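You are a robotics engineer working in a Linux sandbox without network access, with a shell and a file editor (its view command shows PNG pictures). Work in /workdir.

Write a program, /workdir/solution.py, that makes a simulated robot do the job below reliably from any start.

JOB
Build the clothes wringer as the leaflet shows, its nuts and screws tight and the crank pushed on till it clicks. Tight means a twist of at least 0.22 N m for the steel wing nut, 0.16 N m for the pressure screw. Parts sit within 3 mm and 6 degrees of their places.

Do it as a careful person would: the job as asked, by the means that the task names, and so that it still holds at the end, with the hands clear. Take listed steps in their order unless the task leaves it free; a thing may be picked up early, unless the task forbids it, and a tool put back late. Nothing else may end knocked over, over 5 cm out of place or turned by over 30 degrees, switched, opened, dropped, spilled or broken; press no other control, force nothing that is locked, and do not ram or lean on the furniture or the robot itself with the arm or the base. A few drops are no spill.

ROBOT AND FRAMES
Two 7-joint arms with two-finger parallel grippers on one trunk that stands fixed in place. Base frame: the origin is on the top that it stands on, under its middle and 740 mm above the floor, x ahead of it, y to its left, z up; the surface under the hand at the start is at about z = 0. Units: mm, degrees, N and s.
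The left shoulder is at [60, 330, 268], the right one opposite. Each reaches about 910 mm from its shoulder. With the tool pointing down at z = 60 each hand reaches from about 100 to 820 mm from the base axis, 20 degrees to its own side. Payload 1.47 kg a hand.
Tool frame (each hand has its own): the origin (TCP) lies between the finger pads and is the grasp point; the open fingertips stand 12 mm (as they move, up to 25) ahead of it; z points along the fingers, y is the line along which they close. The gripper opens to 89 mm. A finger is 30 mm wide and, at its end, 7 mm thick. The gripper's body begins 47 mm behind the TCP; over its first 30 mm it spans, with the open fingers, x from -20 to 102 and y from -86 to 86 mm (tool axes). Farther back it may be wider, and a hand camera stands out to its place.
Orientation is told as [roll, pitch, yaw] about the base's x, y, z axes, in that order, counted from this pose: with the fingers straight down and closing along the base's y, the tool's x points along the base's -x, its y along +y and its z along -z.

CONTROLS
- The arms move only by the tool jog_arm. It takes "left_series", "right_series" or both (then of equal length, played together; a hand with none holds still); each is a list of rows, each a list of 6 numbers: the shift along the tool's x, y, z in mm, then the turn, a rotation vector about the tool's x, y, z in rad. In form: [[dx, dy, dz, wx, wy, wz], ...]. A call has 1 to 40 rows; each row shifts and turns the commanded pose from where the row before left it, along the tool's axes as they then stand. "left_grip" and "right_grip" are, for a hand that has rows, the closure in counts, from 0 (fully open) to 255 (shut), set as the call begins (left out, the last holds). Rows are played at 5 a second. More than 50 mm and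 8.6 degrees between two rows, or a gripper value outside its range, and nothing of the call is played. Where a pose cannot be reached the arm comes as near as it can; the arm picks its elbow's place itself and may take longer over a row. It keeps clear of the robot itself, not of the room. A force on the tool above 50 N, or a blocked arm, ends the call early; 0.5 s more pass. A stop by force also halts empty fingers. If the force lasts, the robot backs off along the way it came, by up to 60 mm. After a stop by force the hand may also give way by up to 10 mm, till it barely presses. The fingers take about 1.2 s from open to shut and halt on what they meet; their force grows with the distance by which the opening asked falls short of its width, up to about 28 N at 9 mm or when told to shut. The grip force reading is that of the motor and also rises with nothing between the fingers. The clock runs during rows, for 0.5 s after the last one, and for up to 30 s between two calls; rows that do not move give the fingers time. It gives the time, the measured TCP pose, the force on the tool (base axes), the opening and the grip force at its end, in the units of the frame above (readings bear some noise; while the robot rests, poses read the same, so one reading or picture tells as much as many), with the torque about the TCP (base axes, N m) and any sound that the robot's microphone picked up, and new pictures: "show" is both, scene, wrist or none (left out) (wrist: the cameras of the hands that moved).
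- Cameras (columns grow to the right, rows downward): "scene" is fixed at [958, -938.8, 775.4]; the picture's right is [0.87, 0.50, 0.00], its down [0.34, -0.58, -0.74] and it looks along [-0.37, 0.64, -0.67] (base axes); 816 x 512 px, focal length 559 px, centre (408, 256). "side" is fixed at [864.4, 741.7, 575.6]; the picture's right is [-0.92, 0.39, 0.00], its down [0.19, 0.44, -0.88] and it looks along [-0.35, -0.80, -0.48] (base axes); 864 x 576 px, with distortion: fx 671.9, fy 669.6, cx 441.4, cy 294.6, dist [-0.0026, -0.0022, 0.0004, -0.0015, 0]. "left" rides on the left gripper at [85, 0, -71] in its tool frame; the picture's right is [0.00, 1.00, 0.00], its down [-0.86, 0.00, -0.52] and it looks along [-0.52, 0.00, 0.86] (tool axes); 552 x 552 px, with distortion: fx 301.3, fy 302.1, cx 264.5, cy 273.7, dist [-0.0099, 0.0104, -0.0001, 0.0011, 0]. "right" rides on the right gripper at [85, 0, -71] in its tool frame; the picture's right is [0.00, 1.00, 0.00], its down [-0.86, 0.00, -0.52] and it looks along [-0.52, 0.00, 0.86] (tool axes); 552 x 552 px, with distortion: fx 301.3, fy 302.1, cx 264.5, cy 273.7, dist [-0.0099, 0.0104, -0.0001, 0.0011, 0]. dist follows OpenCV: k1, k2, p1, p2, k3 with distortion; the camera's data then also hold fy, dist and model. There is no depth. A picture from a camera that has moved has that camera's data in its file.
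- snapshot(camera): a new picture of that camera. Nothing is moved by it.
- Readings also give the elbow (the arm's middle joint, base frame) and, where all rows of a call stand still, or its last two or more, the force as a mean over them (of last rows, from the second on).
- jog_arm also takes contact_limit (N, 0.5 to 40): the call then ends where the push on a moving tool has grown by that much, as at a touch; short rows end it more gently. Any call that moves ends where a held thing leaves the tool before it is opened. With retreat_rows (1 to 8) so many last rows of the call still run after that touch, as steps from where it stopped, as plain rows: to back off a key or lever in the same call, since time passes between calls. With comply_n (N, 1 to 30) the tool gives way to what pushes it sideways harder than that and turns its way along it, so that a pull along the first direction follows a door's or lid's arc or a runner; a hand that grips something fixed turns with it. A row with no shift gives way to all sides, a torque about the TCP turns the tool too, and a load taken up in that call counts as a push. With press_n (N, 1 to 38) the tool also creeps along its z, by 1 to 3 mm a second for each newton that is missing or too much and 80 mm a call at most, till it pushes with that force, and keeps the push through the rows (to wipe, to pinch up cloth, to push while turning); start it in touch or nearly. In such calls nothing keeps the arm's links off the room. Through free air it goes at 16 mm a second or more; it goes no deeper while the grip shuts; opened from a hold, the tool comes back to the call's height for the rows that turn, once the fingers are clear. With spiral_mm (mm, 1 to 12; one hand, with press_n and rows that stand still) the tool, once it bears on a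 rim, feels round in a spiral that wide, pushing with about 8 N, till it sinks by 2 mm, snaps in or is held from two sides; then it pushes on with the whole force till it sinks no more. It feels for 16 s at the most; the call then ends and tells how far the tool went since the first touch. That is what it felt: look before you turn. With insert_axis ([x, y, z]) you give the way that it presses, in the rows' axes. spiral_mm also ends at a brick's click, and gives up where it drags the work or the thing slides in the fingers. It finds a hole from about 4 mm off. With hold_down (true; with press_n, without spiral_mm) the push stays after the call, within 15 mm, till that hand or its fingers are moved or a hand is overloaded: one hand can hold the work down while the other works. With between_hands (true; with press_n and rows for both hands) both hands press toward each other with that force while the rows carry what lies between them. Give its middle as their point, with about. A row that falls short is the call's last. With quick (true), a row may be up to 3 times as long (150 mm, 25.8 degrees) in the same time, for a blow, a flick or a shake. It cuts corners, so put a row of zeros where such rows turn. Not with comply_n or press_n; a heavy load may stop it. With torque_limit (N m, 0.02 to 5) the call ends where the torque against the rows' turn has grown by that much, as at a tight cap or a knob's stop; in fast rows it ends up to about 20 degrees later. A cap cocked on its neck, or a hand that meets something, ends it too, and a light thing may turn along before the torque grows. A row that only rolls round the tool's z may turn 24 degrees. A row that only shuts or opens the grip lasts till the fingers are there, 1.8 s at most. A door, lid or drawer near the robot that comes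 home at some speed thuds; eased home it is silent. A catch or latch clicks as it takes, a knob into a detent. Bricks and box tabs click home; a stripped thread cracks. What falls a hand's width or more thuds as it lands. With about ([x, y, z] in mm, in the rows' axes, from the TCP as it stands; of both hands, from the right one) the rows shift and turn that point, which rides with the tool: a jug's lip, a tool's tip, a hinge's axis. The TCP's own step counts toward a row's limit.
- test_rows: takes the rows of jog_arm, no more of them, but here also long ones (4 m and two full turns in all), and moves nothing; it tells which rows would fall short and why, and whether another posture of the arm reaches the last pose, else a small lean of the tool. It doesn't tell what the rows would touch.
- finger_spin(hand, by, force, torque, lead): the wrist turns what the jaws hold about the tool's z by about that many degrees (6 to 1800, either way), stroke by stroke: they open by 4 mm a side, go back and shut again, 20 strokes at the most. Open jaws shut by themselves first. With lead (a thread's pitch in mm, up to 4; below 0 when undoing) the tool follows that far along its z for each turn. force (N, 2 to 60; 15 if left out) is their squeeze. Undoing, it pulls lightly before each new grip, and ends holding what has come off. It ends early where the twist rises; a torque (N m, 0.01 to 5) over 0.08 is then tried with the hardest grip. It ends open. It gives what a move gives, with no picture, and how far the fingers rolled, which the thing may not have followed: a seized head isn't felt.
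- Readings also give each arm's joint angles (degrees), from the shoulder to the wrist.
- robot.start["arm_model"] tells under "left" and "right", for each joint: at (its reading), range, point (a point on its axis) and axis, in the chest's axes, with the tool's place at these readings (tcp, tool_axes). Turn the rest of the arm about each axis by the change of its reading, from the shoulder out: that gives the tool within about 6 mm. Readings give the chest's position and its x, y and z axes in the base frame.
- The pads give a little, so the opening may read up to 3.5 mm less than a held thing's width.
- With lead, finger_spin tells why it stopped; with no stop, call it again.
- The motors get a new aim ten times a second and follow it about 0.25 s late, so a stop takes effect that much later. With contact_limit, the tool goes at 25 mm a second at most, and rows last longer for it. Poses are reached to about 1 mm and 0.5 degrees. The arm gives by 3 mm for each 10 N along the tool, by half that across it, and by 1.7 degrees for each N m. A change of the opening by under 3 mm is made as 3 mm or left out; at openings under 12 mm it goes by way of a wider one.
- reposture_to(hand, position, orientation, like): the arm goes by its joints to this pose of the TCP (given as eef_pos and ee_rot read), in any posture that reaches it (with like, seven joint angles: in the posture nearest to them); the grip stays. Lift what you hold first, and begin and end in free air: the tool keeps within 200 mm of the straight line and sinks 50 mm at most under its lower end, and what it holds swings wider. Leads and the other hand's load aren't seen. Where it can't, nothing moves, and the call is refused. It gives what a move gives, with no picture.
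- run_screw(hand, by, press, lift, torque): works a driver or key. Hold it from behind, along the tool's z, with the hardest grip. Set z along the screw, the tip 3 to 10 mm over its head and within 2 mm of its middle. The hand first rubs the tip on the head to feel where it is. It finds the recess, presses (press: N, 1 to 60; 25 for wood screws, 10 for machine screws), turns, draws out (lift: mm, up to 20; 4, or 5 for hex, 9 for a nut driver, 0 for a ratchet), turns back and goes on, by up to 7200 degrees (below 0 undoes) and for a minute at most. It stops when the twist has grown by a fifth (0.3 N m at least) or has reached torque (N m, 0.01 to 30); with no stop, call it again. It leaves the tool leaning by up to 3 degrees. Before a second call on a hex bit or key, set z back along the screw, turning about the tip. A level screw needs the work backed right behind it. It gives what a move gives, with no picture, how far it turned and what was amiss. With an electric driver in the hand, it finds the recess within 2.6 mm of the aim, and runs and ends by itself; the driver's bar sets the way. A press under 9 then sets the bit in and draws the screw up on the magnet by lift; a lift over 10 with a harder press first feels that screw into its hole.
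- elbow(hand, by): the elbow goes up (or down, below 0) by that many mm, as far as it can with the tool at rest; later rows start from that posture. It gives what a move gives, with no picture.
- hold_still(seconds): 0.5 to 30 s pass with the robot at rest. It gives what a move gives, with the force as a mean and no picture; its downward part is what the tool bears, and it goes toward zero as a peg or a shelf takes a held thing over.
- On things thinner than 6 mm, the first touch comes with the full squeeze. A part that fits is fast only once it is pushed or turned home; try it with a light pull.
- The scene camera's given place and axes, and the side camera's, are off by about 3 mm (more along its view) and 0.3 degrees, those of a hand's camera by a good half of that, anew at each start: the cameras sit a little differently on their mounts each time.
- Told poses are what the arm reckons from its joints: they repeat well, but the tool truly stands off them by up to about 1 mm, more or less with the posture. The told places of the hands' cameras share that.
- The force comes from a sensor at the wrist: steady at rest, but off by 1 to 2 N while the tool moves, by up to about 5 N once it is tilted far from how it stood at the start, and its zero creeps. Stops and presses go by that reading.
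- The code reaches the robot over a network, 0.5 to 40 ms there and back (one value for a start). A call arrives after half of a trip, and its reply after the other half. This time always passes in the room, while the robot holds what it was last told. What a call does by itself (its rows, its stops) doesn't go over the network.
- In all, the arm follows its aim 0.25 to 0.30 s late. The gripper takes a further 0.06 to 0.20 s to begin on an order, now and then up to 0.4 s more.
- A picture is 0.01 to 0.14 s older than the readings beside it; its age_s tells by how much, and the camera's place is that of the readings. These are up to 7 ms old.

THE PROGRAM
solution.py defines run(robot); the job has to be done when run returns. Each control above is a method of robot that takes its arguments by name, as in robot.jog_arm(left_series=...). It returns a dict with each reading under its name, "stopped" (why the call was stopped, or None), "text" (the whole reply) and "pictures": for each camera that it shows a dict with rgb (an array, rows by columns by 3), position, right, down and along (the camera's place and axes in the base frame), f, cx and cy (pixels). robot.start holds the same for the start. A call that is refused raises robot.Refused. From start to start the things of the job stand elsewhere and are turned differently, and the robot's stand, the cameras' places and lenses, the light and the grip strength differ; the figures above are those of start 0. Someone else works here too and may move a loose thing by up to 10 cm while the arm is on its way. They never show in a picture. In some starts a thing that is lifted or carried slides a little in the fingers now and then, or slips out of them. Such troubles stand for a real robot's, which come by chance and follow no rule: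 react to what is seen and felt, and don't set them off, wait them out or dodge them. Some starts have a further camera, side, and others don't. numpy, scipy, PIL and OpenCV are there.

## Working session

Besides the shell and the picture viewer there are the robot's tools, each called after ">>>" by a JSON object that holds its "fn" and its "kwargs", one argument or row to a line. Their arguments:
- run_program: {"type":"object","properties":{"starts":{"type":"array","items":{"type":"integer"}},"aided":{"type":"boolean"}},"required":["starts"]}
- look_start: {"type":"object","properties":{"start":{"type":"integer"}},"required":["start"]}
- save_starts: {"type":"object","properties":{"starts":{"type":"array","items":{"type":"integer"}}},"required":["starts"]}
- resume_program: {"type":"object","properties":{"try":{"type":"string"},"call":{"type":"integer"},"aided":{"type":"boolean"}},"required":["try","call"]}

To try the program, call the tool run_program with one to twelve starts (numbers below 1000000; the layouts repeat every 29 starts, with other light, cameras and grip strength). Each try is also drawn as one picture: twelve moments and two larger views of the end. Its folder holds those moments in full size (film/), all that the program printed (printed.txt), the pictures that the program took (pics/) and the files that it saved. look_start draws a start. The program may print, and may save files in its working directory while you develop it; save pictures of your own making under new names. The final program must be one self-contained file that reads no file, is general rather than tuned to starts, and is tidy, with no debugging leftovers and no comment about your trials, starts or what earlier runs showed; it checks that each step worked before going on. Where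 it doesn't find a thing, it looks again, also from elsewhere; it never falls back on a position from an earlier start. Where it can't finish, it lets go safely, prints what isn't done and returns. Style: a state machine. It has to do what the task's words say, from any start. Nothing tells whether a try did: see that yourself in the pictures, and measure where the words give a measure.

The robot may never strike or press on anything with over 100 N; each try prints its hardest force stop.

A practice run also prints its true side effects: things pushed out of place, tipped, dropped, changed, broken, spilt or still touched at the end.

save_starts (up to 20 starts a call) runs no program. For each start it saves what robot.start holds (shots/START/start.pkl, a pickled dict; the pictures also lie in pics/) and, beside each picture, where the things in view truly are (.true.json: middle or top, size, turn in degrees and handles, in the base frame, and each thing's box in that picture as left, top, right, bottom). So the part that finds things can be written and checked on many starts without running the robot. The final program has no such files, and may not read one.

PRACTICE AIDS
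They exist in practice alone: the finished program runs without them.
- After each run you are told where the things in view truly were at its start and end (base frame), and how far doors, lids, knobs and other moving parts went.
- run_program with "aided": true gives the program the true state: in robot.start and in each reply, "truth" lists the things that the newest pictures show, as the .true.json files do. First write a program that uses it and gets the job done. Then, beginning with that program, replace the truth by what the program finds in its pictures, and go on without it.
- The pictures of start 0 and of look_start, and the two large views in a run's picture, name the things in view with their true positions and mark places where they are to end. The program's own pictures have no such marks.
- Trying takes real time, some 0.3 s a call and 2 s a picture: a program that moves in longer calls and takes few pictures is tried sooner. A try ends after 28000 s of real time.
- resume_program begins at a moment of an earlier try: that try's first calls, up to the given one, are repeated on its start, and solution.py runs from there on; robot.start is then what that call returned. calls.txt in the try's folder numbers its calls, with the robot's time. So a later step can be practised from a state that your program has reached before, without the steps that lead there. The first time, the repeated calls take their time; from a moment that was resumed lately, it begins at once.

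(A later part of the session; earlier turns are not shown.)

```bash
cd /workdir/dev; ls -la; wc -l p*.py; cat p10_geom.py p20_shape.py
```

```text
total 236
drwxr-xr-x 2 agent agent  4096 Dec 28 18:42 .
drwxr-xr-x 7 agent agent  4096 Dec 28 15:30 ..
-rw-r--r-- 1 agent agent  1023 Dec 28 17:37 build.py
-rw-r--r-- 1 agent agent   498 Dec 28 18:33 e1.py
-rw-r--r-- 1 agent agent   798 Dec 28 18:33 e2.py
-rw-r--r-- 1 agent agent   987 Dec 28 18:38 ev1.py
-rw-r--r-- 1 agent agent  1210 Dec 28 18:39 ev2.py
-rw-r--r-- 1 agent agent  1118 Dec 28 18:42 ev3.py
-rw-r--r-- 1 agent agent   614 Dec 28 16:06 ex1.py
-rw-r--r-- 1 agent agent  1417 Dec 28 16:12 ex2.py
-rw-r--r-- 1 agent agent  2407 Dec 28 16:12 ex_base.py
-rw-r--r-- 1 agent agent  2442 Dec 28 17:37 fake.py
-rw-r--r-- 1 agent agent  1039 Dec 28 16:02 frame.pkl
-rw-r--r-- 1 agent agent  2081 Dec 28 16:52 lib.py
-rw-r--r-- 1 agent agent   719 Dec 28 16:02 m2.py
-rw-r--r-- 1 agent agent  3682 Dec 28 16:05 m3.py
-rw-r--r-- 1 agent agent  1367 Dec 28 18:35 m4.py
-rw-r--r-- 1 agent agent   990 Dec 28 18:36 m5.py
-rw-r--r-- 1 agent agent   381 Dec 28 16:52 m6.py
-rw-r--r-- 1 agent agent   978 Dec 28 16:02 m_frame.py
-rw-r--r-- 1 agent agent  5706 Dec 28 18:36 mfit.py
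-rw-r--r-- 1 agent agent  1697 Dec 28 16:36 p10_geom.py
-rw-r--r-- 1 agent agent  7806 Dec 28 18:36 p20_shape.py
-rw-r--r-- 1 agent agent  6247 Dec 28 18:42 p30_parts.py
-rw-r--r-- 1 agent agent 14317 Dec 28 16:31 p40_vision.py
-rw-r--r-- 1 agent agent 10166 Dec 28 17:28 p50_arm.py
-rw-r--r-- 1 agent agent 18011 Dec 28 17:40 p60_plan.py
-rw-r--r-- 1 agent agent 13119 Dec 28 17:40 p70_job.py
-rw-r--r-- 1 agent agent   430 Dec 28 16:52 show.py
-rw-r--r-- 1 agent agent  1462 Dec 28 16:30 t1.py
-rw-r--r-- 1 agent agent   553 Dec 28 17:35 t10.py
-rw-r--r-- 1 agent agent   725 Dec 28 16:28 t2.py
-rw-r--r-- 1 agent agent  2624 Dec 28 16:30 t3.py
-rw-r--r-- 1 agent agent  1396 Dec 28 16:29 t4.py
-rw-r--r-- 1 agent agent   925 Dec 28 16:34 t5.py
-rw-r--r-- 1 agent agent  1741 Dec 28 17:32 t6.py
-rw-r--r-- 1 agent agent  1148 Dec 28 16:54 t7.py
-rw-r--r-- 1 agent agent  1036 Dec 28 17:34 t8.py
-rw-r--r-- 1 agent agent  1238 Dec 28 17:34 t9.py
-rw-r--r-- 1 agent agent  7584 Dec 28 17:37 tail.py
-rw-r--r-- 1 agent agent  1571 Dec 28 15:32 tools.py
-rw-r--r-- 1 agent agent  5858 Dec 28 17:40 x1.py
   73 p10_geom.py
  142 p20_shape.py
  138 p30_parts.py
  254 p40_vision.py
  198 p50_arm.py
  370 p60_plan.py
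  292 p70_job.py
 1467 total
import functools
import itertools
from dataclasses import dataclass

import cv2
import numpy as np
from scipy import fft
from scipy.spatial.transform import Rotation

X, Y, Z = np.eye(3)
DOWN = np.diag([-1.0, 1.0, -1.0])


# ---------------------------------------------------------------- poses

def rot(axis, degrees):
    return Rotation.from_rotvec(np.radians(degrees) * np.asarray(axis, float)).as_matrix()


def pose(position=(0, 0, 0), rotation=None):
    result = np.eye(4)
    result[:3, 3] = position
    if rotation is not None:
        result[:3, :3] = rotation
    return result


def flat(x, y, z, yaw):
    return pose((x, y, z), rot(Z, yaw))


def inverse(t):
    return pose(-t[:3, :3].T @ t[:3, 3], t[:3, :3].T)


def apply(t, points):
    return np.asarray(points, float) @ t[:3, :3].T + t[:3, 3]


def shifted(t, offset):
    return pose(t[:3, 3] + offset, t[:3, :3])


def twist(step):
    """The pose for a small shift (mm) and turn (rad)."""
    return pose(step[:3], Rotation.from_rotvec(step[3:]).as_matrix())


def untwist(t):
    return np.r_[t[:3, 3], Rotation.from_matrix(t[:3, :3]).as_rotvec()]


def yaw_of(t):
    return float(np.degrees(np.arctan2(t[1, 0], t[0, 0])))


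def tilt_of(t):
    return float(np.degrees(np.arccos(np.clip(t[2, 2], -1, 1))))


def wrap(degrees, period=360.0):
    return (degrees + period / 2) % period - period / 2


def gap(a, b):
    """Distance (mm) and angle (degrees) between two poses."""
    step = untwist(inverse(a) @ b)
    return float(np.linalg.norm(step[:3])), float(np.degrees(np.linalg.norm(step[3:])))


def unit(v):
    v = np.asarray(v, float)
    return v / np.maximum(np.linalg.norm(v, axis=-1, keepdims=True), 1e-9)
# ---------------------------------------------------------------- solid models

class Prism:
    """A convex outline, drawn in the two axes that follow `axis`, pulled out along it."""

    def __init__(self, outline, axis, low, high, paint=None):
        outline = np.asarray(outline, float)
        side = np.roll(outline, -1, 0) - outline
        if np.sum(outline[:, 0] * side[:, 1] - outline[:, 1] * side[:, 0]) < 0:
            outline = outline[::-1]
            side = np.roll(outline, -1, 0) - outline
        self.along, self.across = np.eye(3)[axis], np.eye(3)[[(axis + 1) % 3, (axis + 2) % 3]]
        self.low, self.high, self.paint = min(low, high), max(low, high), paint
        self.ring = outline @ self.across
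        self.walls = unit(np.c_[side[:, 1], -side[:, 0]]) @ self.across
        self.normals = np.vstack([self.walls, -self.along, self.along])
        self.offsets = np.r_[np.sum(self.walls * self.ring, 1), -self.low, self.high]
        self.corners = np.vstack([self.ring + self.along * self.low, self.ring + self.along * self.high])

    def edges(self, spacing):
        """Rows of a point, the piece of edge that it stands for and the normals of the faces that meet there."""
        count = len(self.ring)
        for i in range(count):
            j = (i + 1) % count
            yield self.line(i, i + count, self.walls[i - 1], self.walls[i], spacing)
            yield self.line(i, j, self.walls[i], -self.along, spacing)
            yield self.line(i + count, j + count, self.walls[i], self.along, spacing)

    def line(self, i, j, first, second, spacing):
        a, b = self.corners[i], self.corners[j]
        length = np.linalg.norm(b - a)
        count = max(1, int(round(length / min(spacing, max(length / 5, 1.5)))))
        points = a + np.outer((np.arange(count) + 0.5) / count, b - a)
        return np.hstack([points, np.tile(np.r_[(b - a) / count, first, second], (count, 1))])

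    def outline(self, eye, spacing):
        return np.zeros((0, 12))

    def inner(self):
        """Points well inside, more of them in a larger solid."""
        middle, size = self.corners.mean(0), np.sort(np.ptp(self.corners, axis=0))
        count = int(np.clip(size[1] * size[2] / 120, 2, 40))
        mix = np.random.default_rng(0).dirichlet(np.full(len(self.corners), 1.5 / len(self.corners)), count)
        return middle + 0.7 * (mix @ self.corners - middle)


class Cylinder(Prism):
    def __init__(self, centre, radius, axis, low, high, paint=None, rims=(True, True)):
        angles = np.arange(16) * np.pi / 8
        super().__init__(np.asarray(centre) + radius * np.c_[np.cos(angles), np.sin(angles)], axis, low, high, paint)
        self.centre, self.radius, self.rims = np.asarray(centre, float) @ self.across, radius, rims

    def edges(self, spacing):
        for height, sign, shown in zip((self.low, self.high), (-1, 1), self.rims):
            if shown:
                yield circle(self.centre + self.along * height, self.radius, self.along * sign, self.across)

    def outline(self, eye, spacing):
        """The two lines along which the round wall turns away from the eye."""
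        toward = eye - self.centre - self.along * (eye @ self.along)
        sine = min(self.radius / max(np.linalg.norm(toward), 1e-6), 0.999)
        toward = unit(toward)
        length = self.high - self.low
        count = max(2, int(round(length / min(spacing, max(length / 5, 1.5)))))
        heights = self.low + (np.arange(count) + 0.5) / count * length
        rows = []
        for sign in (-1, 1):
            out = toward * sine + sign * np.cross(self.along, toward) * np.sqrt(1 - sine ** 2)
            points = self.centre + out * self.radius + np.outer(heights, self.along)
            rows.append(np.hstack([points, np.tile(np.r_[self.along * length / count, out, toward], (count, 1))]))
        return np.vstack(rows)


def circle(centre, radius, normal, across, hole=False):
    count = int(np.clip(radius * 3, 12, 24))
    angles = (np.arange(count) + 0.5) * 2 * np.pi / count
    out = np.c_[np.cos(angles), np.sin(angles)] @ across
    face = np.tile(normal, (count, 1))
    pieces = np.cross(face, out) * 2 * np.pi * radius / count
    return np.hstack([centre + radius * out, pieces, face if hole else out, face])


def box(xs, ys, zs, paint=None):
    return Prism([(xs[0], ys[0]), (xs[1], ys[0]), (xs[1], ys[1]), (xs[0], ys[1])], 2, zs[0], zs[1], paint)


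def hole(x, y, z, radius, facing=1):
    return circle(np.array([x, y, z], float), radius, Z * facing, np.eye(3)[:2], hole=True)


class Shape:
    """A union of convex solids, with points along its true edges, which may be rounded."""

    def __init__(self, solids, marks=(), spacing=8.0, rounding=0.0):
        self.solids, self.spacing, self.rounding = solids, spacing, rounding
        self.normals = np.vstack([s.normals for s in self.solids])
        self.offsets = np.concatenate([s.offsets for s in self.solids])
        self.starts = np.cumsum([0] + [len(s.offsets) for s in self.solids[:-1]])
        self.corners = np.vstack([s.corners for s in self.solids])
        self.low, self.high = self.corners.min(0), self.corners.max(0)
        rows = np.vstack([edge for s in solids for edge in s.edges(spacing)])
        self.skin = np.vstack([self.corners, rows[:, :3]] + [s.outline(eye, spacing)[:, :3] for s in solids
                                                            for eye in 1e4 * np.eye(3)])
        filled = sum(self.contains(rows[:, :3] + 0.4 * (a * rows[:, 6:9] + b * rows[:, 9:]), 0.0).astype(int)
                     for a, b in ((1, 1), (1, -1), (-1, 1)))
        concave = filled == 2
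        rows[concave, 6:] = np.tile(rows[concave, 6:9], 2)
        self.rows = np.vstack([rows[filled % 2 == 0], *marks])
        painted = [(s.paint, point) for s in solids if s.paint for point in s.inner()]
        self.paints = np.array([paint for paint, _ in painted])
        self.inner = np.array([point for _, point in painted]).reshape(-1, 3)

    def depth(self, points):
        """How far each point lies outside the shape, by the nearest face plane; negative inside."""
        return np.maximum.reduceat(points @ self.normals.T - self.offsets, self.starts, axis=1).min(1)

    def contains(self, points, margin):
        return self.depth(points) < margin

    def blocks(self, eye, points, margin=-0.25):
        """Whether the shape, grown by the margin, stands between the eye and each point."""
        rate = (points - eye) @ self.normals.T
        room = self.offsets + margin - self.normals @ eye
        cross = room / np.where(np.abs(rate) < 1e-9, 1e-9, rate)
        enter = np.maximum.reduceat(np.where(rate <= -1e-9, cross, 0.0), self.starts, axis=1)
        leave = np.minimum.reduceat(np.where(rate > -1e-9, cross, 1.0), self.starts, axis=1)
        return (enter < np.minimum(leave, 1.0)).any(1)

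    def seen(self, eye):
        """Points and tangents of the edges that face an eye given in the shape's own axes."""
        rows = np.vstack([self.rows] + [s.outline(eye, self.spacing) for s in self.solids])
        points, tangents, first, second = np.split(rows, 4, axis=1)
        sight, middle = unit(eye - points), first + second
        facing = np.c_[np.sum(sight * first, 1), np.sum(sight * second, 1)]
        grazed = unit(np.cross(tangents, sight))
        grazed *= np.sign(np.sum(grazed * middle, 1, keepdims=True))
        inset = np.where(facing.min(1, keepdims=True) > 0.2, unit(middle), grazed)
        inset -= middle / (1 + np.sum(first * second, 1, keepdims=True))
        inset[(np.arange(len(rows)) >= len(self.rows)) | np.all(first == second, 1)] = 0
        shown = facing.max(1) > 0.08
        shown[shown] = ~self.blocks(eye, points[shown])
        return (points + self.rounding * inset)[shown], tangents[shown]
```

```bash
cd /workdir/dev; cat p30_parts.py p40_vision.py
```

```text
# ---------------------------------------------------------------- the kit

POST = 118.0
SIDES = (1, -1)
TRAY_FLOOR = 4.0


def frame_shape():
    solids = [box((-140, 140), (-75, 75), (0, 12), 'green')]
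    for end in SIDES:
        thick = (end * POST - 12, end * POST + 12)
        solids += [box((-90, 90), (end * 27, end * 31), (12, 16), 'green'),
                   box(thick, (-13, 13), (12, 56), 'green'),
                   Cylinder((end * POST, -end * 20), 3, 2, 184, 208)]
        for side in SIDES:
            wing = [(side * 27, 72), (side * 68, 72), (side * 68, 65), (side * 27, 25)]
            solids += [box(thick, (side * 13, side * 27), (12, 184), 'green'),
                       Prism(wing, 0, end * POST - 6, end * POST + 6, 'green'),
                       Cylinder((end * POST, side * 53), 2.5, 2, 72, 82)]
    return Shape(solids, rounding=1.8)


def pan_shape():
    walls = [box((-104, 104), (side * 23.1, side * 24.6), (-10, 10), 'grey') for side in SIDES]
    walls += [box((side * 102.5, side * 104), (-23.1, 23.1), (-10, 10), 'grey') for side in SIDES]
    return Shape(walls + [box((-102.5, 102.5), (-23.1, 23.1), (-10, -8.5), 'grey')], rounding=0.5)


def bearing_shape():
    solids = [box((-12.8, 12.8), (-6, 6), (-10, -0.7), 'brass')]
    for side in SIDES:
        solids.append(box((-12.8, 12.8), (side * 6, side * 12.2), (-10, 10), 'brass'))
        for end in SIDES:
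            solids.append(box((end * 12.8, end * 16.5), (side * 6, side * 19), (-6.5, 10), 'brass'))
        solids.append(box((side * 12.8, side * 16.5), (-6, 6), (-6.5, -0.7), 'brass'))
    return Shape(solids, spacing=3, rounding=1.3)


def saddle_shape():
    flanges = [box((end * 12.8, end * 16.5), (-19, 19), (-10, 0.3), 'brown') for end in SIDES]
    return Shape([box((-12.8, 12.8), (-12.4, 12.4), (-14, 0.3), 'brown'), Cylinder((0, 0), 4, 2, 0.3, 13, 'brown')]
                 + flanges, spacing=3, rounding=0.8)


def roller_shape(cranked):
    solids = [Cylinder((0, 0), 20, 0, -100, 100, 'white')]
    for end in SIDES:
        if cranked:
            solids += [Cylinder((0, 0), 14, 0, end * 100, end * 104.5, 'brass'),
                       Cylinder((0, 0), 12.2, 0, end * 107, end * 129, 'brass')]
        solids.append(Cylinder((0, 0), 5, 0, end * 100, 163 if cranked and end > 0 else end * 136))
    return Shape(solids, rounding=2.5)


def plank_shape(half_width, half_height, holes):
    marks = [hole(x, y, side * half_height, radius, side) for x, y, radius in holes for side in SIDES]
    return Shape([box((-130, 130), (-half_width, half_width), (-half_height, half_height), 'wood')], marks)


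def bar_shape():
    tongues = [box((end * 105, end * 130), (-12.4, 12.4), (-6, 6), 'green') for end in SIDES]
    return Shape([box((-105, 105), (-16, 16), (-6, 6), 'green')] + tongues)


def nut_shape():
    wings = [Prism([(3, side * 8), (12, side * 18), (19, side * 18), (19, side * 13), (8, side * 5)], 1, -1.75, 1.75)
             for side in SIDES]
    return Shape([Cylinder((0, 0), 8, 2, 0, 8)] + wings, [hole(0, 0, 8, 3)], spacing=2)


def screw_shape():
    return Shape([box((-18, 18), (-3.7, 3.7), (32, 50), 'red'), Cylinder((0, 0), 8, 2, 24.5, 32, 'red'),
                  Cylinder((0, 0), 4, 2, 0, 24.5)], spacing=3, rounding=1.0)


def crank_shape():
    return Shape([Cylinder((0, 0), 10.6, 0, -18.6, 6.3, 'green'), box((-5, 5), (10, 75.3), (-5, 5), 'green'),
                  Cylinder((70.3, 0), 11, 0, 5.5, 66, 'orange')], spacing=4)


def tray_shape(x, y, ribs=()):
    walls = [box((-x, x), (side * (y - 4.5), side * y), (0, 15.5)) for side in SIDES]
    walls += [box((side * (x - 4.5), side * x), (-y, y), (0, 15.5)) for side in SIDES]
    return Shape(walls + [box((-x, x), (-y, y), (0, TRAY_FLOOR)), *ribs])


FRAME = frame_shape()
LARGE_TRAY = tray_shape(165, 140, [box((end * 80, end * 88), (87, 129), (0, 14)) for end in SIDES])
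SMALL_TRAY = tray_shape(62, 144.5)
SHAPES = {
    'frame': FRAME,
    'pan': pan_shape(),
    'bearing': bearing_shape(),
    'plain roller': roller_shape(False),
    'crank roller': roller_shape(True),
    'saddle': saddle_shape(),
    'spring': Shape([Cylinder((0, 0), 8.4, 2, 0, 24)], [hole(0, 0, 23, 5.9), hole(0, 0, 1, 5.9, -1)], 3, 1.5),
    'bar': bar_shape(),
    'beam': plank_shape(27, 8, [(end * POST, -end * 20, 3.5) for end in SIDES] + [(end * 58, 0, 4.2) for end in SIDES]),
    'nut': nut_shape(),
    'screw': screw_shape(),
    'board': plank_shape(22, 6, [(end * POST, 0, 3.6) for end in SIDES]),
    'crank': crank_shape(),
}


# ---------------------------------------------------------------- the hand

CAMERA = pose((85, 0, -71), np.array([[0, 1, 0], [-0.8557, 0, -0.5175], [-0.5175, 0, 0.8557]]).T)


def fingertip(opening):
    """How far the fingertips stand ahead of the tool's origin."""
    return float(np.sqrt(55 ** 2 - (opening / 2 - 9) ** 2) - 30.04)


def closure(opening):
    return int(round(np.interp(opening, (0, 3.2, 7.6, 16, 26, 36.8, 46.8, 58, 68, 78.8, 88.8),
                               (255, 245, 230, 210, 180, 150, 120, 90, 60, 30, 0))))


@functools.lru_cache(maxsize=None)
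def hand_shape(opening, whole=True):
    """The gripper at an opening in whole mm; if not whole, only as much as its own camera sees."""
    tip, pad = fingertip(opening), opening / 2
    knuckle = np.interp(opening, (0, 33, 44, 89), (53, 67, 70.5, 87))
    solids = [box((-28, 28), (-48, 48), (-85, -45)) if whole else box((-24, 24), (-90, 90), (-85, -49.5))]
    for side in SIDES:
        link = [(side * pad, tip - 40), (side * (pad + 22), tip - 40), (side * (pad + 30), tip - 55), (0, -50)]
        solids += [box((-15.5, 15.5), (side * pad, side * (pad + 7)), (tip - 11, tip)),
                   box((-15.5, 15.5), (side * pad, side * (pad + 14)), (tip - 40, tip - 11)),
                   Prism(link[:3] + [(side * min(pad + 4, 20), -47)], 0, -15, 15),
                   box((-8, 8), (side * 30, side * knuckle), (tip - 78, tip - 58))]
    if whole:
        solids += [box((-37, 37), (-48, 48), (-120, -85)), Cylinder((0, 0), 46, 2, -285, -120),
                   box((-57, -31), (-16, 16), (-118, -80)), box((75, 112), (-13, 13), (-96, -62)),
                   box((28, 75), (-13, 13), (-110, -80))]
    return Shape(solids)
# ---------------------------------------------------------------- pictures

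# Each paint as ranges of log(red / green), log(green / blue) and brightness.
PAINTS = {
    'green': ((-0.8, -0.22), (0.05, 0.42), (20, 200)),
    'wood': ((-0.02, 0.22), (0.1, 0.48), (120, 300)),
    'white': ((-0.06, 0.12), (-0.06, 0.24), (90, 300)),
    'grey': ((-0.2, 0.06), (-0.2, 0.12), (40, 300)),
    'brass': ((-0.02, 0.24), (0.04, 1.5), (60, 300)),
    'brown': ((0.26, 0.55), (0.22, 0.75), (55, 235)),
    'orange': ((0.33, 0.7), (0.2, 0.65), (90, 300)),
    'red': ((0.45, 2.0), (-0.15, 0.2), (70, 300)),
    'blue': ((-0.9, -0.12), (-0.95, -0.22), (25, 300)),
}


def sample(image, pixels):
    spots = np.asarray(pixels, np.float32).reshape(-1, pixels.shape[-2], 2)
    values = cv2.remap(image, spots[..., 0], spots[..., 1], cv2.INTER_LINEAR)
    return values.reshape(pixels.shape[:-1] + image.shape[2:])


def edge_field(tone, blur, faint):
    """Edge directions as doubled angles, of length near 1 wherever the contrast is clear."""
    smooth = cv2.GaussianBlur(tone, (0, 0), blur)
    gx, gy = (cv2.Sobel(smooth, cv2.CV_32F, *order, scale=blur / 8) for order in ((1, 0), (0, 1)))
    terms = np.dstack([np.sum(gx * gx - gy * gy, 2), np.sum(2 * gx * gy, 2), np.sum(gx * gx + gy * gy, 2)])
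    terms = cv2.GaussianBlur(terms, (0, 0), 0.7 * blur)
    around = cv2.GaussianBlur(terms[..., 2], (0, 0), 1.5 * blur)
    field = terms[..., :2] / (0.6 * terms[..., 2] + 0.4 * around + faint ** 2)[..., None]
    return 1.3 * field - 0.8 * cv2.GaussianBlur(field, (0, 0), 3 * blur)


def balance(tangents):
    """Weights that keep a few short edges from being outvoted by many parallel ones."""
    weights = np.sum((unit(tangents) @ unit(tangents).T) ** 8, 1) ** -0.6
    return weights / weights.sum()


class View:
    """A hand camera's picture, freed of distortion, and where it was taken."""

    def __init__(self, picture, opening, mount):
        left, _, right = np.linalg.svd(np.array([picture['right'], picture['down'], picture['along']]).T)
        self.told = pose(picture['position'], left @ right)
        self.pose, self.tool = self.told @ mount, self.told @ inverse(CAMERA)
        self.focal, self.centre = picture['f'], np.array([picture['cx'], picture['cy']]) - 0.5
        lens, ideal = (np.array([[self.focal, 0, self.centre[0]], [0, fy, self.centre[1]], [0, 0, 1]])
                       for fy in (picture.get('fy', self.focal), self.focal))
        self.size = np.array(picture['rgb'].shape[1::-1])
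        maps = cv2.initUndistortRectifyMap(lens, np.asarray(picture.get('dist', np.zeros(5)), float), None, ideal,
                                           tuple(map(int, self.size)), cv2.CV_32FC1)
        self.rgb = cv2.remap(np.asarray(picture['rgb'], np.float32), *maps, cv2.INTER_LINEAR,
                             borderMode=cv2.BORDER_REPLICATE)
        self.tone = np.sqrt(self.rgb * 255)
        self.smooth = cv2.GaussianBlur(self.tone, (0, 0), 0.7)
        self.hand = hand_shape(int(np.clip(round(opening), 0, 89)), whole=False)
        self.cache = {}

    def field(self, blur):
        if blur not in self.cache:
            self.cache[blur] = edge_field(self.tone, blur, 3.0)
        return self.cache[blur]

    def paint(self, name):
        """For each pixel, from 0 to 1, how well it agrees with a paint."""
        if name not in self.cache:
            smooth = cv2.GaussianBlur(self.rgb, (0, 0), 1.0) + 2
            red, green, blue = np.log(smooth).transpose(2, 0, 1)
            measures = zip((red - green, green - blue, smooth.max(2)), PAINTS[name], (0.08, 0.1, 25))
            self.cache[name] = np.prod([np.clip(1 + np.minimum(value - low, high - value) / soft, 0, 1)
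                                        for value, (low, high), soft in measures], 0).astype(np.float32)
        return self.cache[name]

    def pixels(self, local):
        return self.focal * local[..., :2] / np.maximum(local[..., 2:], 1.0) + self.centre

    def project(self, points):
        return self.pixels(apply(inverse(self.pose), points))

    def shows(self, points, others=()):
        """Which points lie in the picture with neither the hand nor the other things before them."""
        pixels = self.project(points)
        shown = (apply(inverse(self.pose), points)[:, 2] > 25) & np.all((pixels > 5) & (pixels < self.size - 6), 1)
        for (shape, where), margin in zip([(self.hand, self.tool), *others], itertools.chain([2.0], itertools.repeat(0.3))):
            if shown.any():
                into = inverse(where)
                shown[shown] = ~shape.blocks(apply(into, self.pose[:3, 3]), apply(into, points[shown]), margin)
        return shown

    def edges(self, shape, where, others=()):
        """The shape's visible edge points and tangents, in its own axes."""
        eye = apply(inverse(where), self.pose[:3, 3])
        points, tangents = shape.seen(eye)
        shown = self.shows(apply(where, points), others)
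        shown &= np.abs(np.sum(unit(points - eye) * unit(tangents), 1)) < 0.97
        return points[shown], tangents[shown]

    def agreement(self, points, tangents, poses, blur):
        """For each pose of a thing, how well the picture's edges run along its edges, at best 1."""
        local = inverse(self.pose) @ poses
        turned = local[:, :3, :3].transpose(0, 2, 1)
        spots, ways = points @ turned + local[:, None, :3, 3], tangents @ turned
        dx, dy = np.moveaxis(ways[..., :2] - spots[..., :2] / spots[..., 2:] * ways[..., 2:], -1, 0)
        field = sample(self.field(blur), self.pixels(spots))
        along = (field[..., 0] * (dy * dy - dx * dx) - 2 * field[..., 1] * dx * dy) / (dx * dx + dy * dy + 1e-9)
        return along @ balance(tangents)

    def colour(self, shape, where, others=()):
        """How well the picture shows the thing's paints where it would be."""
        points = apply(where, shape.inner)
        shown = self.shows(points, others)
        if not shown.any():
            return 0.5
        pixels, paints = self.project(points[shown]), shape.paints[shown]
        return float(np.concatenate([sample(self.paint(paint), pixels[paints == paint]) for paint in set(paints)]).mean())

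    def constraints(self, shape, where, reach, others=()):
        """Rows that tie small moves of the thing and of the camera to the edges found within reach (px)."""
        points, tangents = self.edges(shape, where, others)
        if len(points) < 6:
            return np.zeros((0, 12)), np.zeros(0)
        local = inverse(self.pose) @ where
        spots, ways = apply(local, points), tangents @ local[:3, :3].T
        slope = spots[:, :2] / spots[:, 2:]
        along = unit(ways[:, :2] - slope * ways[:, 2:])
        across = np.c_[-along[:, 1], along[:, 0]]
        steps = np.arange(-reach - 1, reach + 1.01, 0.5)
        line = self.pixels(spots)[:, None] + steps[:, None] * across[:, None]
        profile = sum(sample(self.smooth, line + shift * along[:, None]) for shift in (-1, 0, 1)) / 3
        contrast = np.linalg.norm(profile[:, 2:] - profile[:, :-2], axis=2)
        before, here, after = contrast[:, :-2], contrast[:, 1:-1], contrast[:, 2:]
        peaks = np.where((here >= before) & (here > after), here * np.exp(-0.8 * (steps[2:-2] / reach) ** 2), 0)
        best = np.arange(len(points)), peaks.argmax(1)
        bend = np.minimum(before[best] - 2 * here[best] + after[best], -1e-6)
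        offset = steps[2:-2][best[1]] + np.clip(0.25 * (before[best] - after[best]) / bend, -0.5, 0.5)
        weight = np.clip((np.where(peaks[best] > 0, here[best], 0) - 3) / 10, 0, 1)
        weight *= np.clip(1 - (offset / (reach + 0.5)) ** 2, 0, 1) ** 2 / (1 + (offset / max(0.5, reach / 3)) ** 2)
        weight = np.sqrt(weight * min(1.0, 60 / len(points))) / 0.5
        pull = self.focal / spots[:, 2:] * np.c_[across, -np.sum(across * slope, 1)]
        own = pull @ local[:3, :3]
        return np.c_[own, np.cross(points, own), -pull, -np.cross(spots, pull)] * weight[:, None], offset * weight


def spread(x, y, z, roll, pitch, yaw):
    """How uncertain a pose is along and about its own axes, from mm and degrees."""
    return np.r_[x, y, z, np.radians([roll, pitch, yaw])]


def twists(steps):
    poses = np.tile(np.eye(4), (len(steps), 1, 1))
    poses[:, :3, 3], poses[:, :3, :3] = steps[:, :3], Rotation.from_rotvec(steps[:, 3:]).as_matrix()
    return poses


def align(view, shape, where, doubt, others=()):
    """Searches the poses about a guess for the one whose edges agree best with the picture."""
    points, tangents = view.edges(shape, where, others)
    if len(points) < 8:
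        return where
    every = len(points) // 120 + 1
    points, tangents, random = points[::every], tangents[::every], np.random.default_rng(0)
    parents = np.zeros((1, 6))
    for blur, scale, count in ((2.5, 1.0, 700), (2.5, 0.4, 300), (1.0, 0.2, 300), (1.0, 0.08, 200)):
        steps = np.vstack([parents, parents[random.integers(len(parents), size=count)]
                           + random.normal(size=(count, 6)) * scale])
        scores = view.agreement(points, tangents, where @ twists(steps * doubt), blur) - 0.006 * np.sum(steps ** 2, 1)
        parents = steps[np.argsort(-scores)[:12]]
    return where @ twist(parents[0] * doubt)


def refine(views, shape, where, prior, doubt, others=(), reaches=(2.5, 2.0, 1.5, 1.5)):
    """Fits a pose to the edges in the pictures, drawn toward a prior of the given doubt."""
    for reach in reaches:
        normal, right = np.diag(doubt ** -2.0), -untwist(inverse(prior) @ where) / doubt ** 2
        for view in views:
            rows, offsets = view.constraints(shape, where, reach, others)
            normal, right = normal + rows[:, :6].T @ rows[:, :6], right + rows[:, :6].T @ offsets
        where = where @ twist(np.linalg.solve(normal, right))
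    return where


def likeness(view, shape, where, others=()):
    """From 0 to 1, how much the picture shows this thing at this pose; None if it is mostly out of sight."""
    points, tangents = view.edges(shape, where, others)
    if len(points) < max(8, 0.2 * len(shape.seen(apply(inverse(where), view.pose[:3, 3]))[0])):
        return None
    edges = float(view.agreement(points, tangents, where[None], 1.0)[0])
    return edges * (0.5 + 0.5 * view.colour(shape, where, others)) if len(shape.inner) else edges


def track(view, shape, guess, doubt, others=()):
    """The pose near a guess at which the picture shows the thing, and its likeness there."""
    where = refine([view], shape, align(view, shape, guess, doubt, others), guess, doubt, others)
    return where, likeness(view, shape, where, others) or 0.0


def calibrate(views, frame, others=()):
    """Fits a camera's seat on its hand together with the frame's pose, from pictures taken all round."""
    mount, level = np.zeros(6), frame
    doubt = np.r_[spread(20, 20, 0.7, 0.15, 0.15, 5), spread(1.5, 1.5, 2.2, 0.2, 0.2, 0.2)]
    for reach in (5, 4, 3, 2.5, 2, 1.5, 1.5):
        normal, right = np.diag(doubt ** -2.0), -np.r_[untwist(inverse(level) @ frame), mount] / doubt ** 2
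        for view in views:
            view.pose = view.told @ twist(mount)
            rows, offsets = view.constraints(FRAME, frame, reach, others)
            normal, right = normal + rows.T @ rows, right + rows.T @ offsets
        step = np.linalg.solve(normal, right)
        frame, mount = frame @ twist(step[:6]), mount + step[6:]
    for view in views:
        view.pose = view.told @ twist(mount)
    return twist(mount), frame


def sweep(view, shape, lying, centre, half_span, period, count):
    """Slides and turns the thing's outline over a top view of the table; gives the poses that agree best."""
    points, tangents = shape.seen(apply(inverse(lying), (0, 0, 1e4)))
    points, tangents = apply(lying, points), tangents @ lying[:3, :3].T
    lengths = np.linalg.norm(tangents[:, :2], axis=1)
    nearness = np.exp(-((points[:, 2, None] - points[:, 2]) / 6) ** 2)
    height = points[np.argmax(nearness @ lengths), 2]
    level = (lengths > 0.3) & (np.abs(points[:, 2] - height) < 12)
    weights = balance(tangents[level, :2]) * np.sqrt(lengths[level])
    points, tangents = points[level, :2] @ (1, 1j), unit(tangents[level, :2]) @ (1, 1j)
    inner = apply(lying, shape.inner)[:, :2] @ (1, 1j)
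    radius = np.abs(points).max()
    cell = float(np.clip(radius / 16, 1.0, 2.5))
    size = cv2.getOptimalDFTSize(int(2 * (half_span + radius) / cell))
    axis = (np.arange(size) - size // 2) * cell
    ground = np.dstack([*np.meshgrid(centre[0] + axis, centre[1] + axis), np.full((size, size), height)])
    pixels = view.project(ground)
    inside = cv2.erode(np.all((pixels > 2) & (pixels < view.size - 3), 2).astype(np.uint8), np.ones((7, 7)))
    field = edge_field(sample(view.smooth, pixels), 1.0, 4.0) * inside[..., None]
    layers = [(fft.fft2(field[..., 0] + 1j * field[..., 1]), points, -tangents ** 2 * weights / weights.sum(), 2)]
    for paint in set(shape.paints):
        mine = inner[shape.paints == paint]
        layers.append((fft.fft2(sample(view.paint(paint), pixels) - 1), mine, np.full(len(mine), 0.5 / len(inner)), 0))
    yaws = np.linspace(0, period, max(1, int(np.radians(period) * radius / (2.5 * cell))), endpoint=False)
    scores = np.empty((len(yaws), size, size), np.float32)
    for index, turn in enumerate(np.exp(1j * np.radians(yaws))):
        total = 0
        for spectrum, spots, weights, power in layers:
            stamp, cells = np.zeros((size, size), np.complex64), np.round(spots * turn / cell)
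            np.add.at(stamp, (cells.imag.astype(int), cells.real.astype(int)), weights * turn ** power)
            total = total + spectrum * np.conj(fft.fft2(stamp))
        scores[index] = fft.ifft2(total).real
    scores[:, np.abs(axis) > half_span] = scores[:, :, np.abs(axis) > half_span] = -1
    found, near = [], int(np.ceil(max(5.0, 0.15 * radius) / cell))
    for _ in range(count):
        index, row, column = np.unravel_index(scores.argmax(), scores.shape)
        found.append((float(scores[index, row, column]), flat(*ground[row, column, :2], 0, yaws[index]) @ lying))
        scores[np.abs(wrap(yaws - yaws[index], period)) < 25,
               max(row - near, 0):row + near + 1, max(column - near, 0):column + near + 1] = -1
    return found
```

```bash
cd /workdir/dev; cat p50_arm.py
```

```text
# ---------------------------------------------------------------- the arms

class Setback(Exception):
    """A step did not work out as it should."""


def upright(position, yaw, pitch=0.0):
    """A tool pose with the fingers down, pitched so that the camera looks more steeply."""
    return pose(position, rot(Z, yaw) @ rot(Y, pitch) @ DOWN)


def lean_and_yaw(tool):
    """Splits a tool's orientation into its lean from straight down (rotation vector) and its yaw."""
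    axis = np.cross(-Z, tool[:3, 2])
    lean = unit(axis) * np.arctan2(np.linalg.norm(axis), -tool[2, 2])
    return lean, yaw_of(Rotation.from_rotvec(-lean).as_matrix() @ tool[:3, :3] @ DOWN)


def paced(poses, pace, turn):
    """Takes poses from a finely drawn path at most `pace` mm and `turn` degrees apart, easing in and out."""
    steps = np.array([untwist(inverse(a) @ b) for a, b in zip(poses, poses[1:])])
    effort = np.maximum(np.linalg.norm(steps[:, :3], axis=1) / pace,
                        np.degrees(np.linalg.norm(steps[:, 3:], axis=1)) / turn)
    marks = np.r_[0, np.cumsum(effort + 1e-9)]
    ramp = max(1.0, pace / 10)
    for count in itertools.count(1):
        speeds = np.minimum(1, np.minimum(np.arange(1, count + 1), np.arange(count, 0, -1)) / ramp)
        if speeds.sum() >= marks[-1] - 1e-6:
            break
    places = np.interp(np.cumsum(speeds) / speeds.sum() * marks[-1], marks, np.arange(len(marks)))
    indices = np.minimum(places.astype(int), len(steps) - 1)
    return [poses[i] @ twist(steps[i] * (place - i)) for i, place in zip(indices, places)]


def nearest(path, tool):
    """The pose on a path that lies nearest to the given one."""
    fine = [a @ twist(untwist(inverse(a) @ b) * share)
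            for a, b in zip(path, path[1:]) for share in np.linspace(0, 1, 17)]
    return min(fine, key=lambda near: np.hypot(*gap(near, tool)))


class Chain:
    """An arm's joints, to tell beforehand whether and how it reaches a pose with its elbow up."""

    def __init__(self, model, chest):
        self.at, self.limits = np.array(model['at']), np.array(model['range'])
        self.axes, self.points = unit(model['axis']) @ chest[:3, :3].T, apply(chest, model['point'])
        self.tool = chest @ pose(model['tcp'], np.array(model['tool_axes']).T)
        self.shoulder = self.points[0]

    def forward(self, angles):
        """The tool's pose, and each joint's axis and point."""
        turns = Rotation.from_rotvec(self.axes * np.radians(angles - self.at)[:, None]).as_matrix()
        moved, axes, points = np.eye(4), [], []
        for turn, axis, point in zip(turns, self.axes, self.points):
            axes.append(moved[:3, :3] @ axis)
            points.append(apply(moved, point))
            moved = moved @ pose(point - turn @ point, turn)
        return moved @ self.tool, np.array(axes), np.array(points)

    def bearing(self, tool):
        """The direction of the wrist from the shoulder."""
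        wrist = apply(tool, (0, 0, -247)) - self.shoulder
        return float(np.degrees(np.arctan2(wrist[1], wrist[0])))

    def wound_yaw(self, tool):
        """The tool's yaw, counted so that going evenly between two values never crosses the wrist's stop."""
        return self.bearing(tool) + (lean_and_yaw(tool)[1] - self.bearing(tool)) % 360

    def stretch(self, tool):
        """How much of its length the arm needs."""
        wrist = apply(tool, (0, 0, -247)) - self.shoulder
        return float(np.hypot(np.hypot(*wrist[:2]) + 76 * tool[2, 2], wrist[2]) / 649)

    def solve(self, tool):
        """The joint angles for a pose, or None if it is out of reach or near a joint's stop."""
        wound = self.wound_yaw(tool) - self.bearing(tool)
        if self.stretch(tool) > 0.965 or not 15 < wound < 345:
            return None
        angles = np.array([0.0, 15, 0, 85, 0, 70, 0])
        now, axes, _ = self.forward(angles)
        angles[0] = axes[0, 2] * (self.bearing(tool) - self.bearing(now))
        angles[6] = axes[6, 2] * (wound - self.wound_yaw(now) + self.bearing(now))
        free = [0, 1, 3, 4, 5, 6]
        for _ in range(25):
            now, axes, points = self.forward(angles)
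            miss = np.r_[(tool - now)[:3, 3] / 300, Rotation.from_matrix(tool[:3, :3] @ now[:3, :3].T).as_rotvec()]
            if np.linalg.norm(miss) < 3e-3:
                within = np.all((angles > self.limits[:, 0] + 12) & (angles < self.limits[:, 1] - 12))
                return angles if within and angles[5] > 12 and abs(angles[4]) < 100 else None
            rates = np.c_[np.cross(axes, now[:3, 3] - points) / 300, axes][free].T
            step = np.degrees(np.linalg.solve(rates.T @ rates + 1e-4 * np.eye(6), rates.T @ miss))
            angles[free] += step * min(1.0, 25 / np.abs(step).max())
        return None


class Arm:
    """One arm with its gripper and camera; `aim` is the pose that it was last told."""

    def __init__(self, robot, side, readings):
        self.robot, self.side, self.readings = robot, side, readings
        chest = pose(readings['chest position'], np.array(readings['chest axes']).T)
        self.chain = Chain(readings['arm_model'][side], chest)
        self.aim, self.mount = self.pose, np.eye(4)
        self.load, self.told_opening = None, self.opening

    def read(self, name):
        return np.array(self.readings[f'{self.side}_{name}'], float)

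    @property
    def pose(self):
        return pose(self.read('eef_pos'), Rotation.from_euler('xyz', self.read('ee_rot'), degrees=True).as_matrix() @ DOWN)

    @property
    def opening(self):
        return float(self.read('grip_width'))

    @property
    def wrench(self):
        """Force and torque on the tool, in the base's axes."""
        averaged = f'{self.side}_mean force' in self.readings
        return np.r_[self.read('mean force' if averaged else 'ft_force'), self.read('wrist_torque')]

    def call(self, control, **arguments):
        reply = getattr(self.robot, control)(**arguments)
        for key in [key for key in self.readings if key.endswith('mean force')]:
            del self.readings[key]
        self.readings.update(reply)
        return reply

    def play(self, poses, opening=None, rest=0, **options):
        """Goes through the poses and stays for `rest` rows; tells why it was stopped, if it was."""
        poses = list(poses) + [poses[-1] if len(poses) else self.aim] * rest
        if opening is not None:
            options[f'{self.side}_grip'], self.told_opening = closure(opening), opening
        for first in range(0, len(poses), 40):
            path = [self.aim] + poses[first:first + 40]
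            rows = [np.round(untwist(inverse(a) @ b), 6).tolist() for a, b in zip(path, path[1:])]
            stopped = self.call('jog_arm', **{f'{self.side}_series': rows}, **options)['stopped']
            if 'press_n' in options or (stopped and "on the row's line" not in stopped):
                self.aim = self.pose
            else:
                self.aim = nearest(path, self.pose) if stopped else path[-1]
            if stopped:
                return stopped
        return None

    def way_to(self, goal, pace=30.0, turn=7.0, start=None):
        start = self.aim if start is None else start
        way = untwist(inverse(start) @ goal)
        return paced([start @ twist(way * share) for share in np.linspace(0, 1, 9)], pace, turn)

    def line(self, goal, pace=30.0, turn=7.0, **options):
        return self.play(self.way_to(goal, pace, turn), **options)

    def move(self, goal, pace=30.0, **options):
        """Goes straight through free air."""
        stopped = self.line(goal, pace, **options)
        if stopped:
            raise Setback(f'the {self.side} arm was stopped: {stopped}')

    def grip(self, opening):
        """Opens or shuts the fingers on the spot and waits for them."""
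        self.play([], opening, rest=2)

    def travel(self, goal, ceiling, opening=None):
        """Goes to a pose over everything in the way; ceiling(points) is the height that the points must keep."""
        start, body = self.aim, hand_shape(int(min(89, max(self.told_opening, self.opening, opening or 0)))).skin[::3]
        if self.load:
            body = np.vstack([body, apply(self.load[1], self.load[0].skin)])
        ends = [np.r_[end[:3, 3], lean_and_yaw(end)[0], self.chain.wound_yaw(end)] for end in (start, goal)]
        ways = np.linspace(*ends, 40)
        path = [pose(way[:3], Rotation.from_rotvec(way[3:6]).as_matrix() @ rot(Z, way[6]) @ DOWN) for way in ways]
        needs = np.array([way[2] + np.max(ceiling(spots) - spots[:, 2])
                          for way, spots in zip(ways, (apply(tool, body) for tool in path))])
        stride = max(np.linalg.norm(ways[1, :2] - ways[0, :2]), 2 * abs(ways[1, 6] - ways[0, 6]), 0.5)
        apart = np.maximum(np.abs(np.arange(40)[:, None] - np.arange(40)) - 1, 0) * stride
        heights = np.maximum(ways[:, 2], np.max(needs - 1.5 * apart, 1))
        path = [start] + [shifted(tool, Z * (height - tool[2, 3])) for tool, height in zip(path, heights)] + [goal]
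        stopped = self.play(paced(path, 36.0 if self.load else 48.0, 8.2), opening, rest=1)
        if not stopped and np.any(np.greater(gap(self.pose, goal), (2.5, 0.7))):
            self.play([], rest=2)
            self.aim = self.pose
            stopped = self.line(goal, rest=2)
        if stopped or np.any(np.greater(gap(self.pose, goal), (5, 2))):
            self.aim = self.pose
            raise Setback(f'the {self.side} arm did not arrive: {stopped or "it fell short"}')

    def unwind(self, goal):
        """Goes by its joints to a pose in free air, with the elbow up and the wrist unwound."""
        orientation = Rotation.from_matrix(goal[:3, :3] @ DOWN).as_euler('xyz', degrees=True)
        stopped = self.call('reposture_to', hand=self.side, position=goal[:3, 3].tolist(),
                            orientation=orientation.tolist(), like=self.chain.solve(goal).tolist())['stopped']
        self.aim = self.pose if stopped else goal

    def look(self):
        picture = self.robot.snapshot(camera=self.side)['pictures'][self.side]
        return View(picture, self.opening, self.mount)
```

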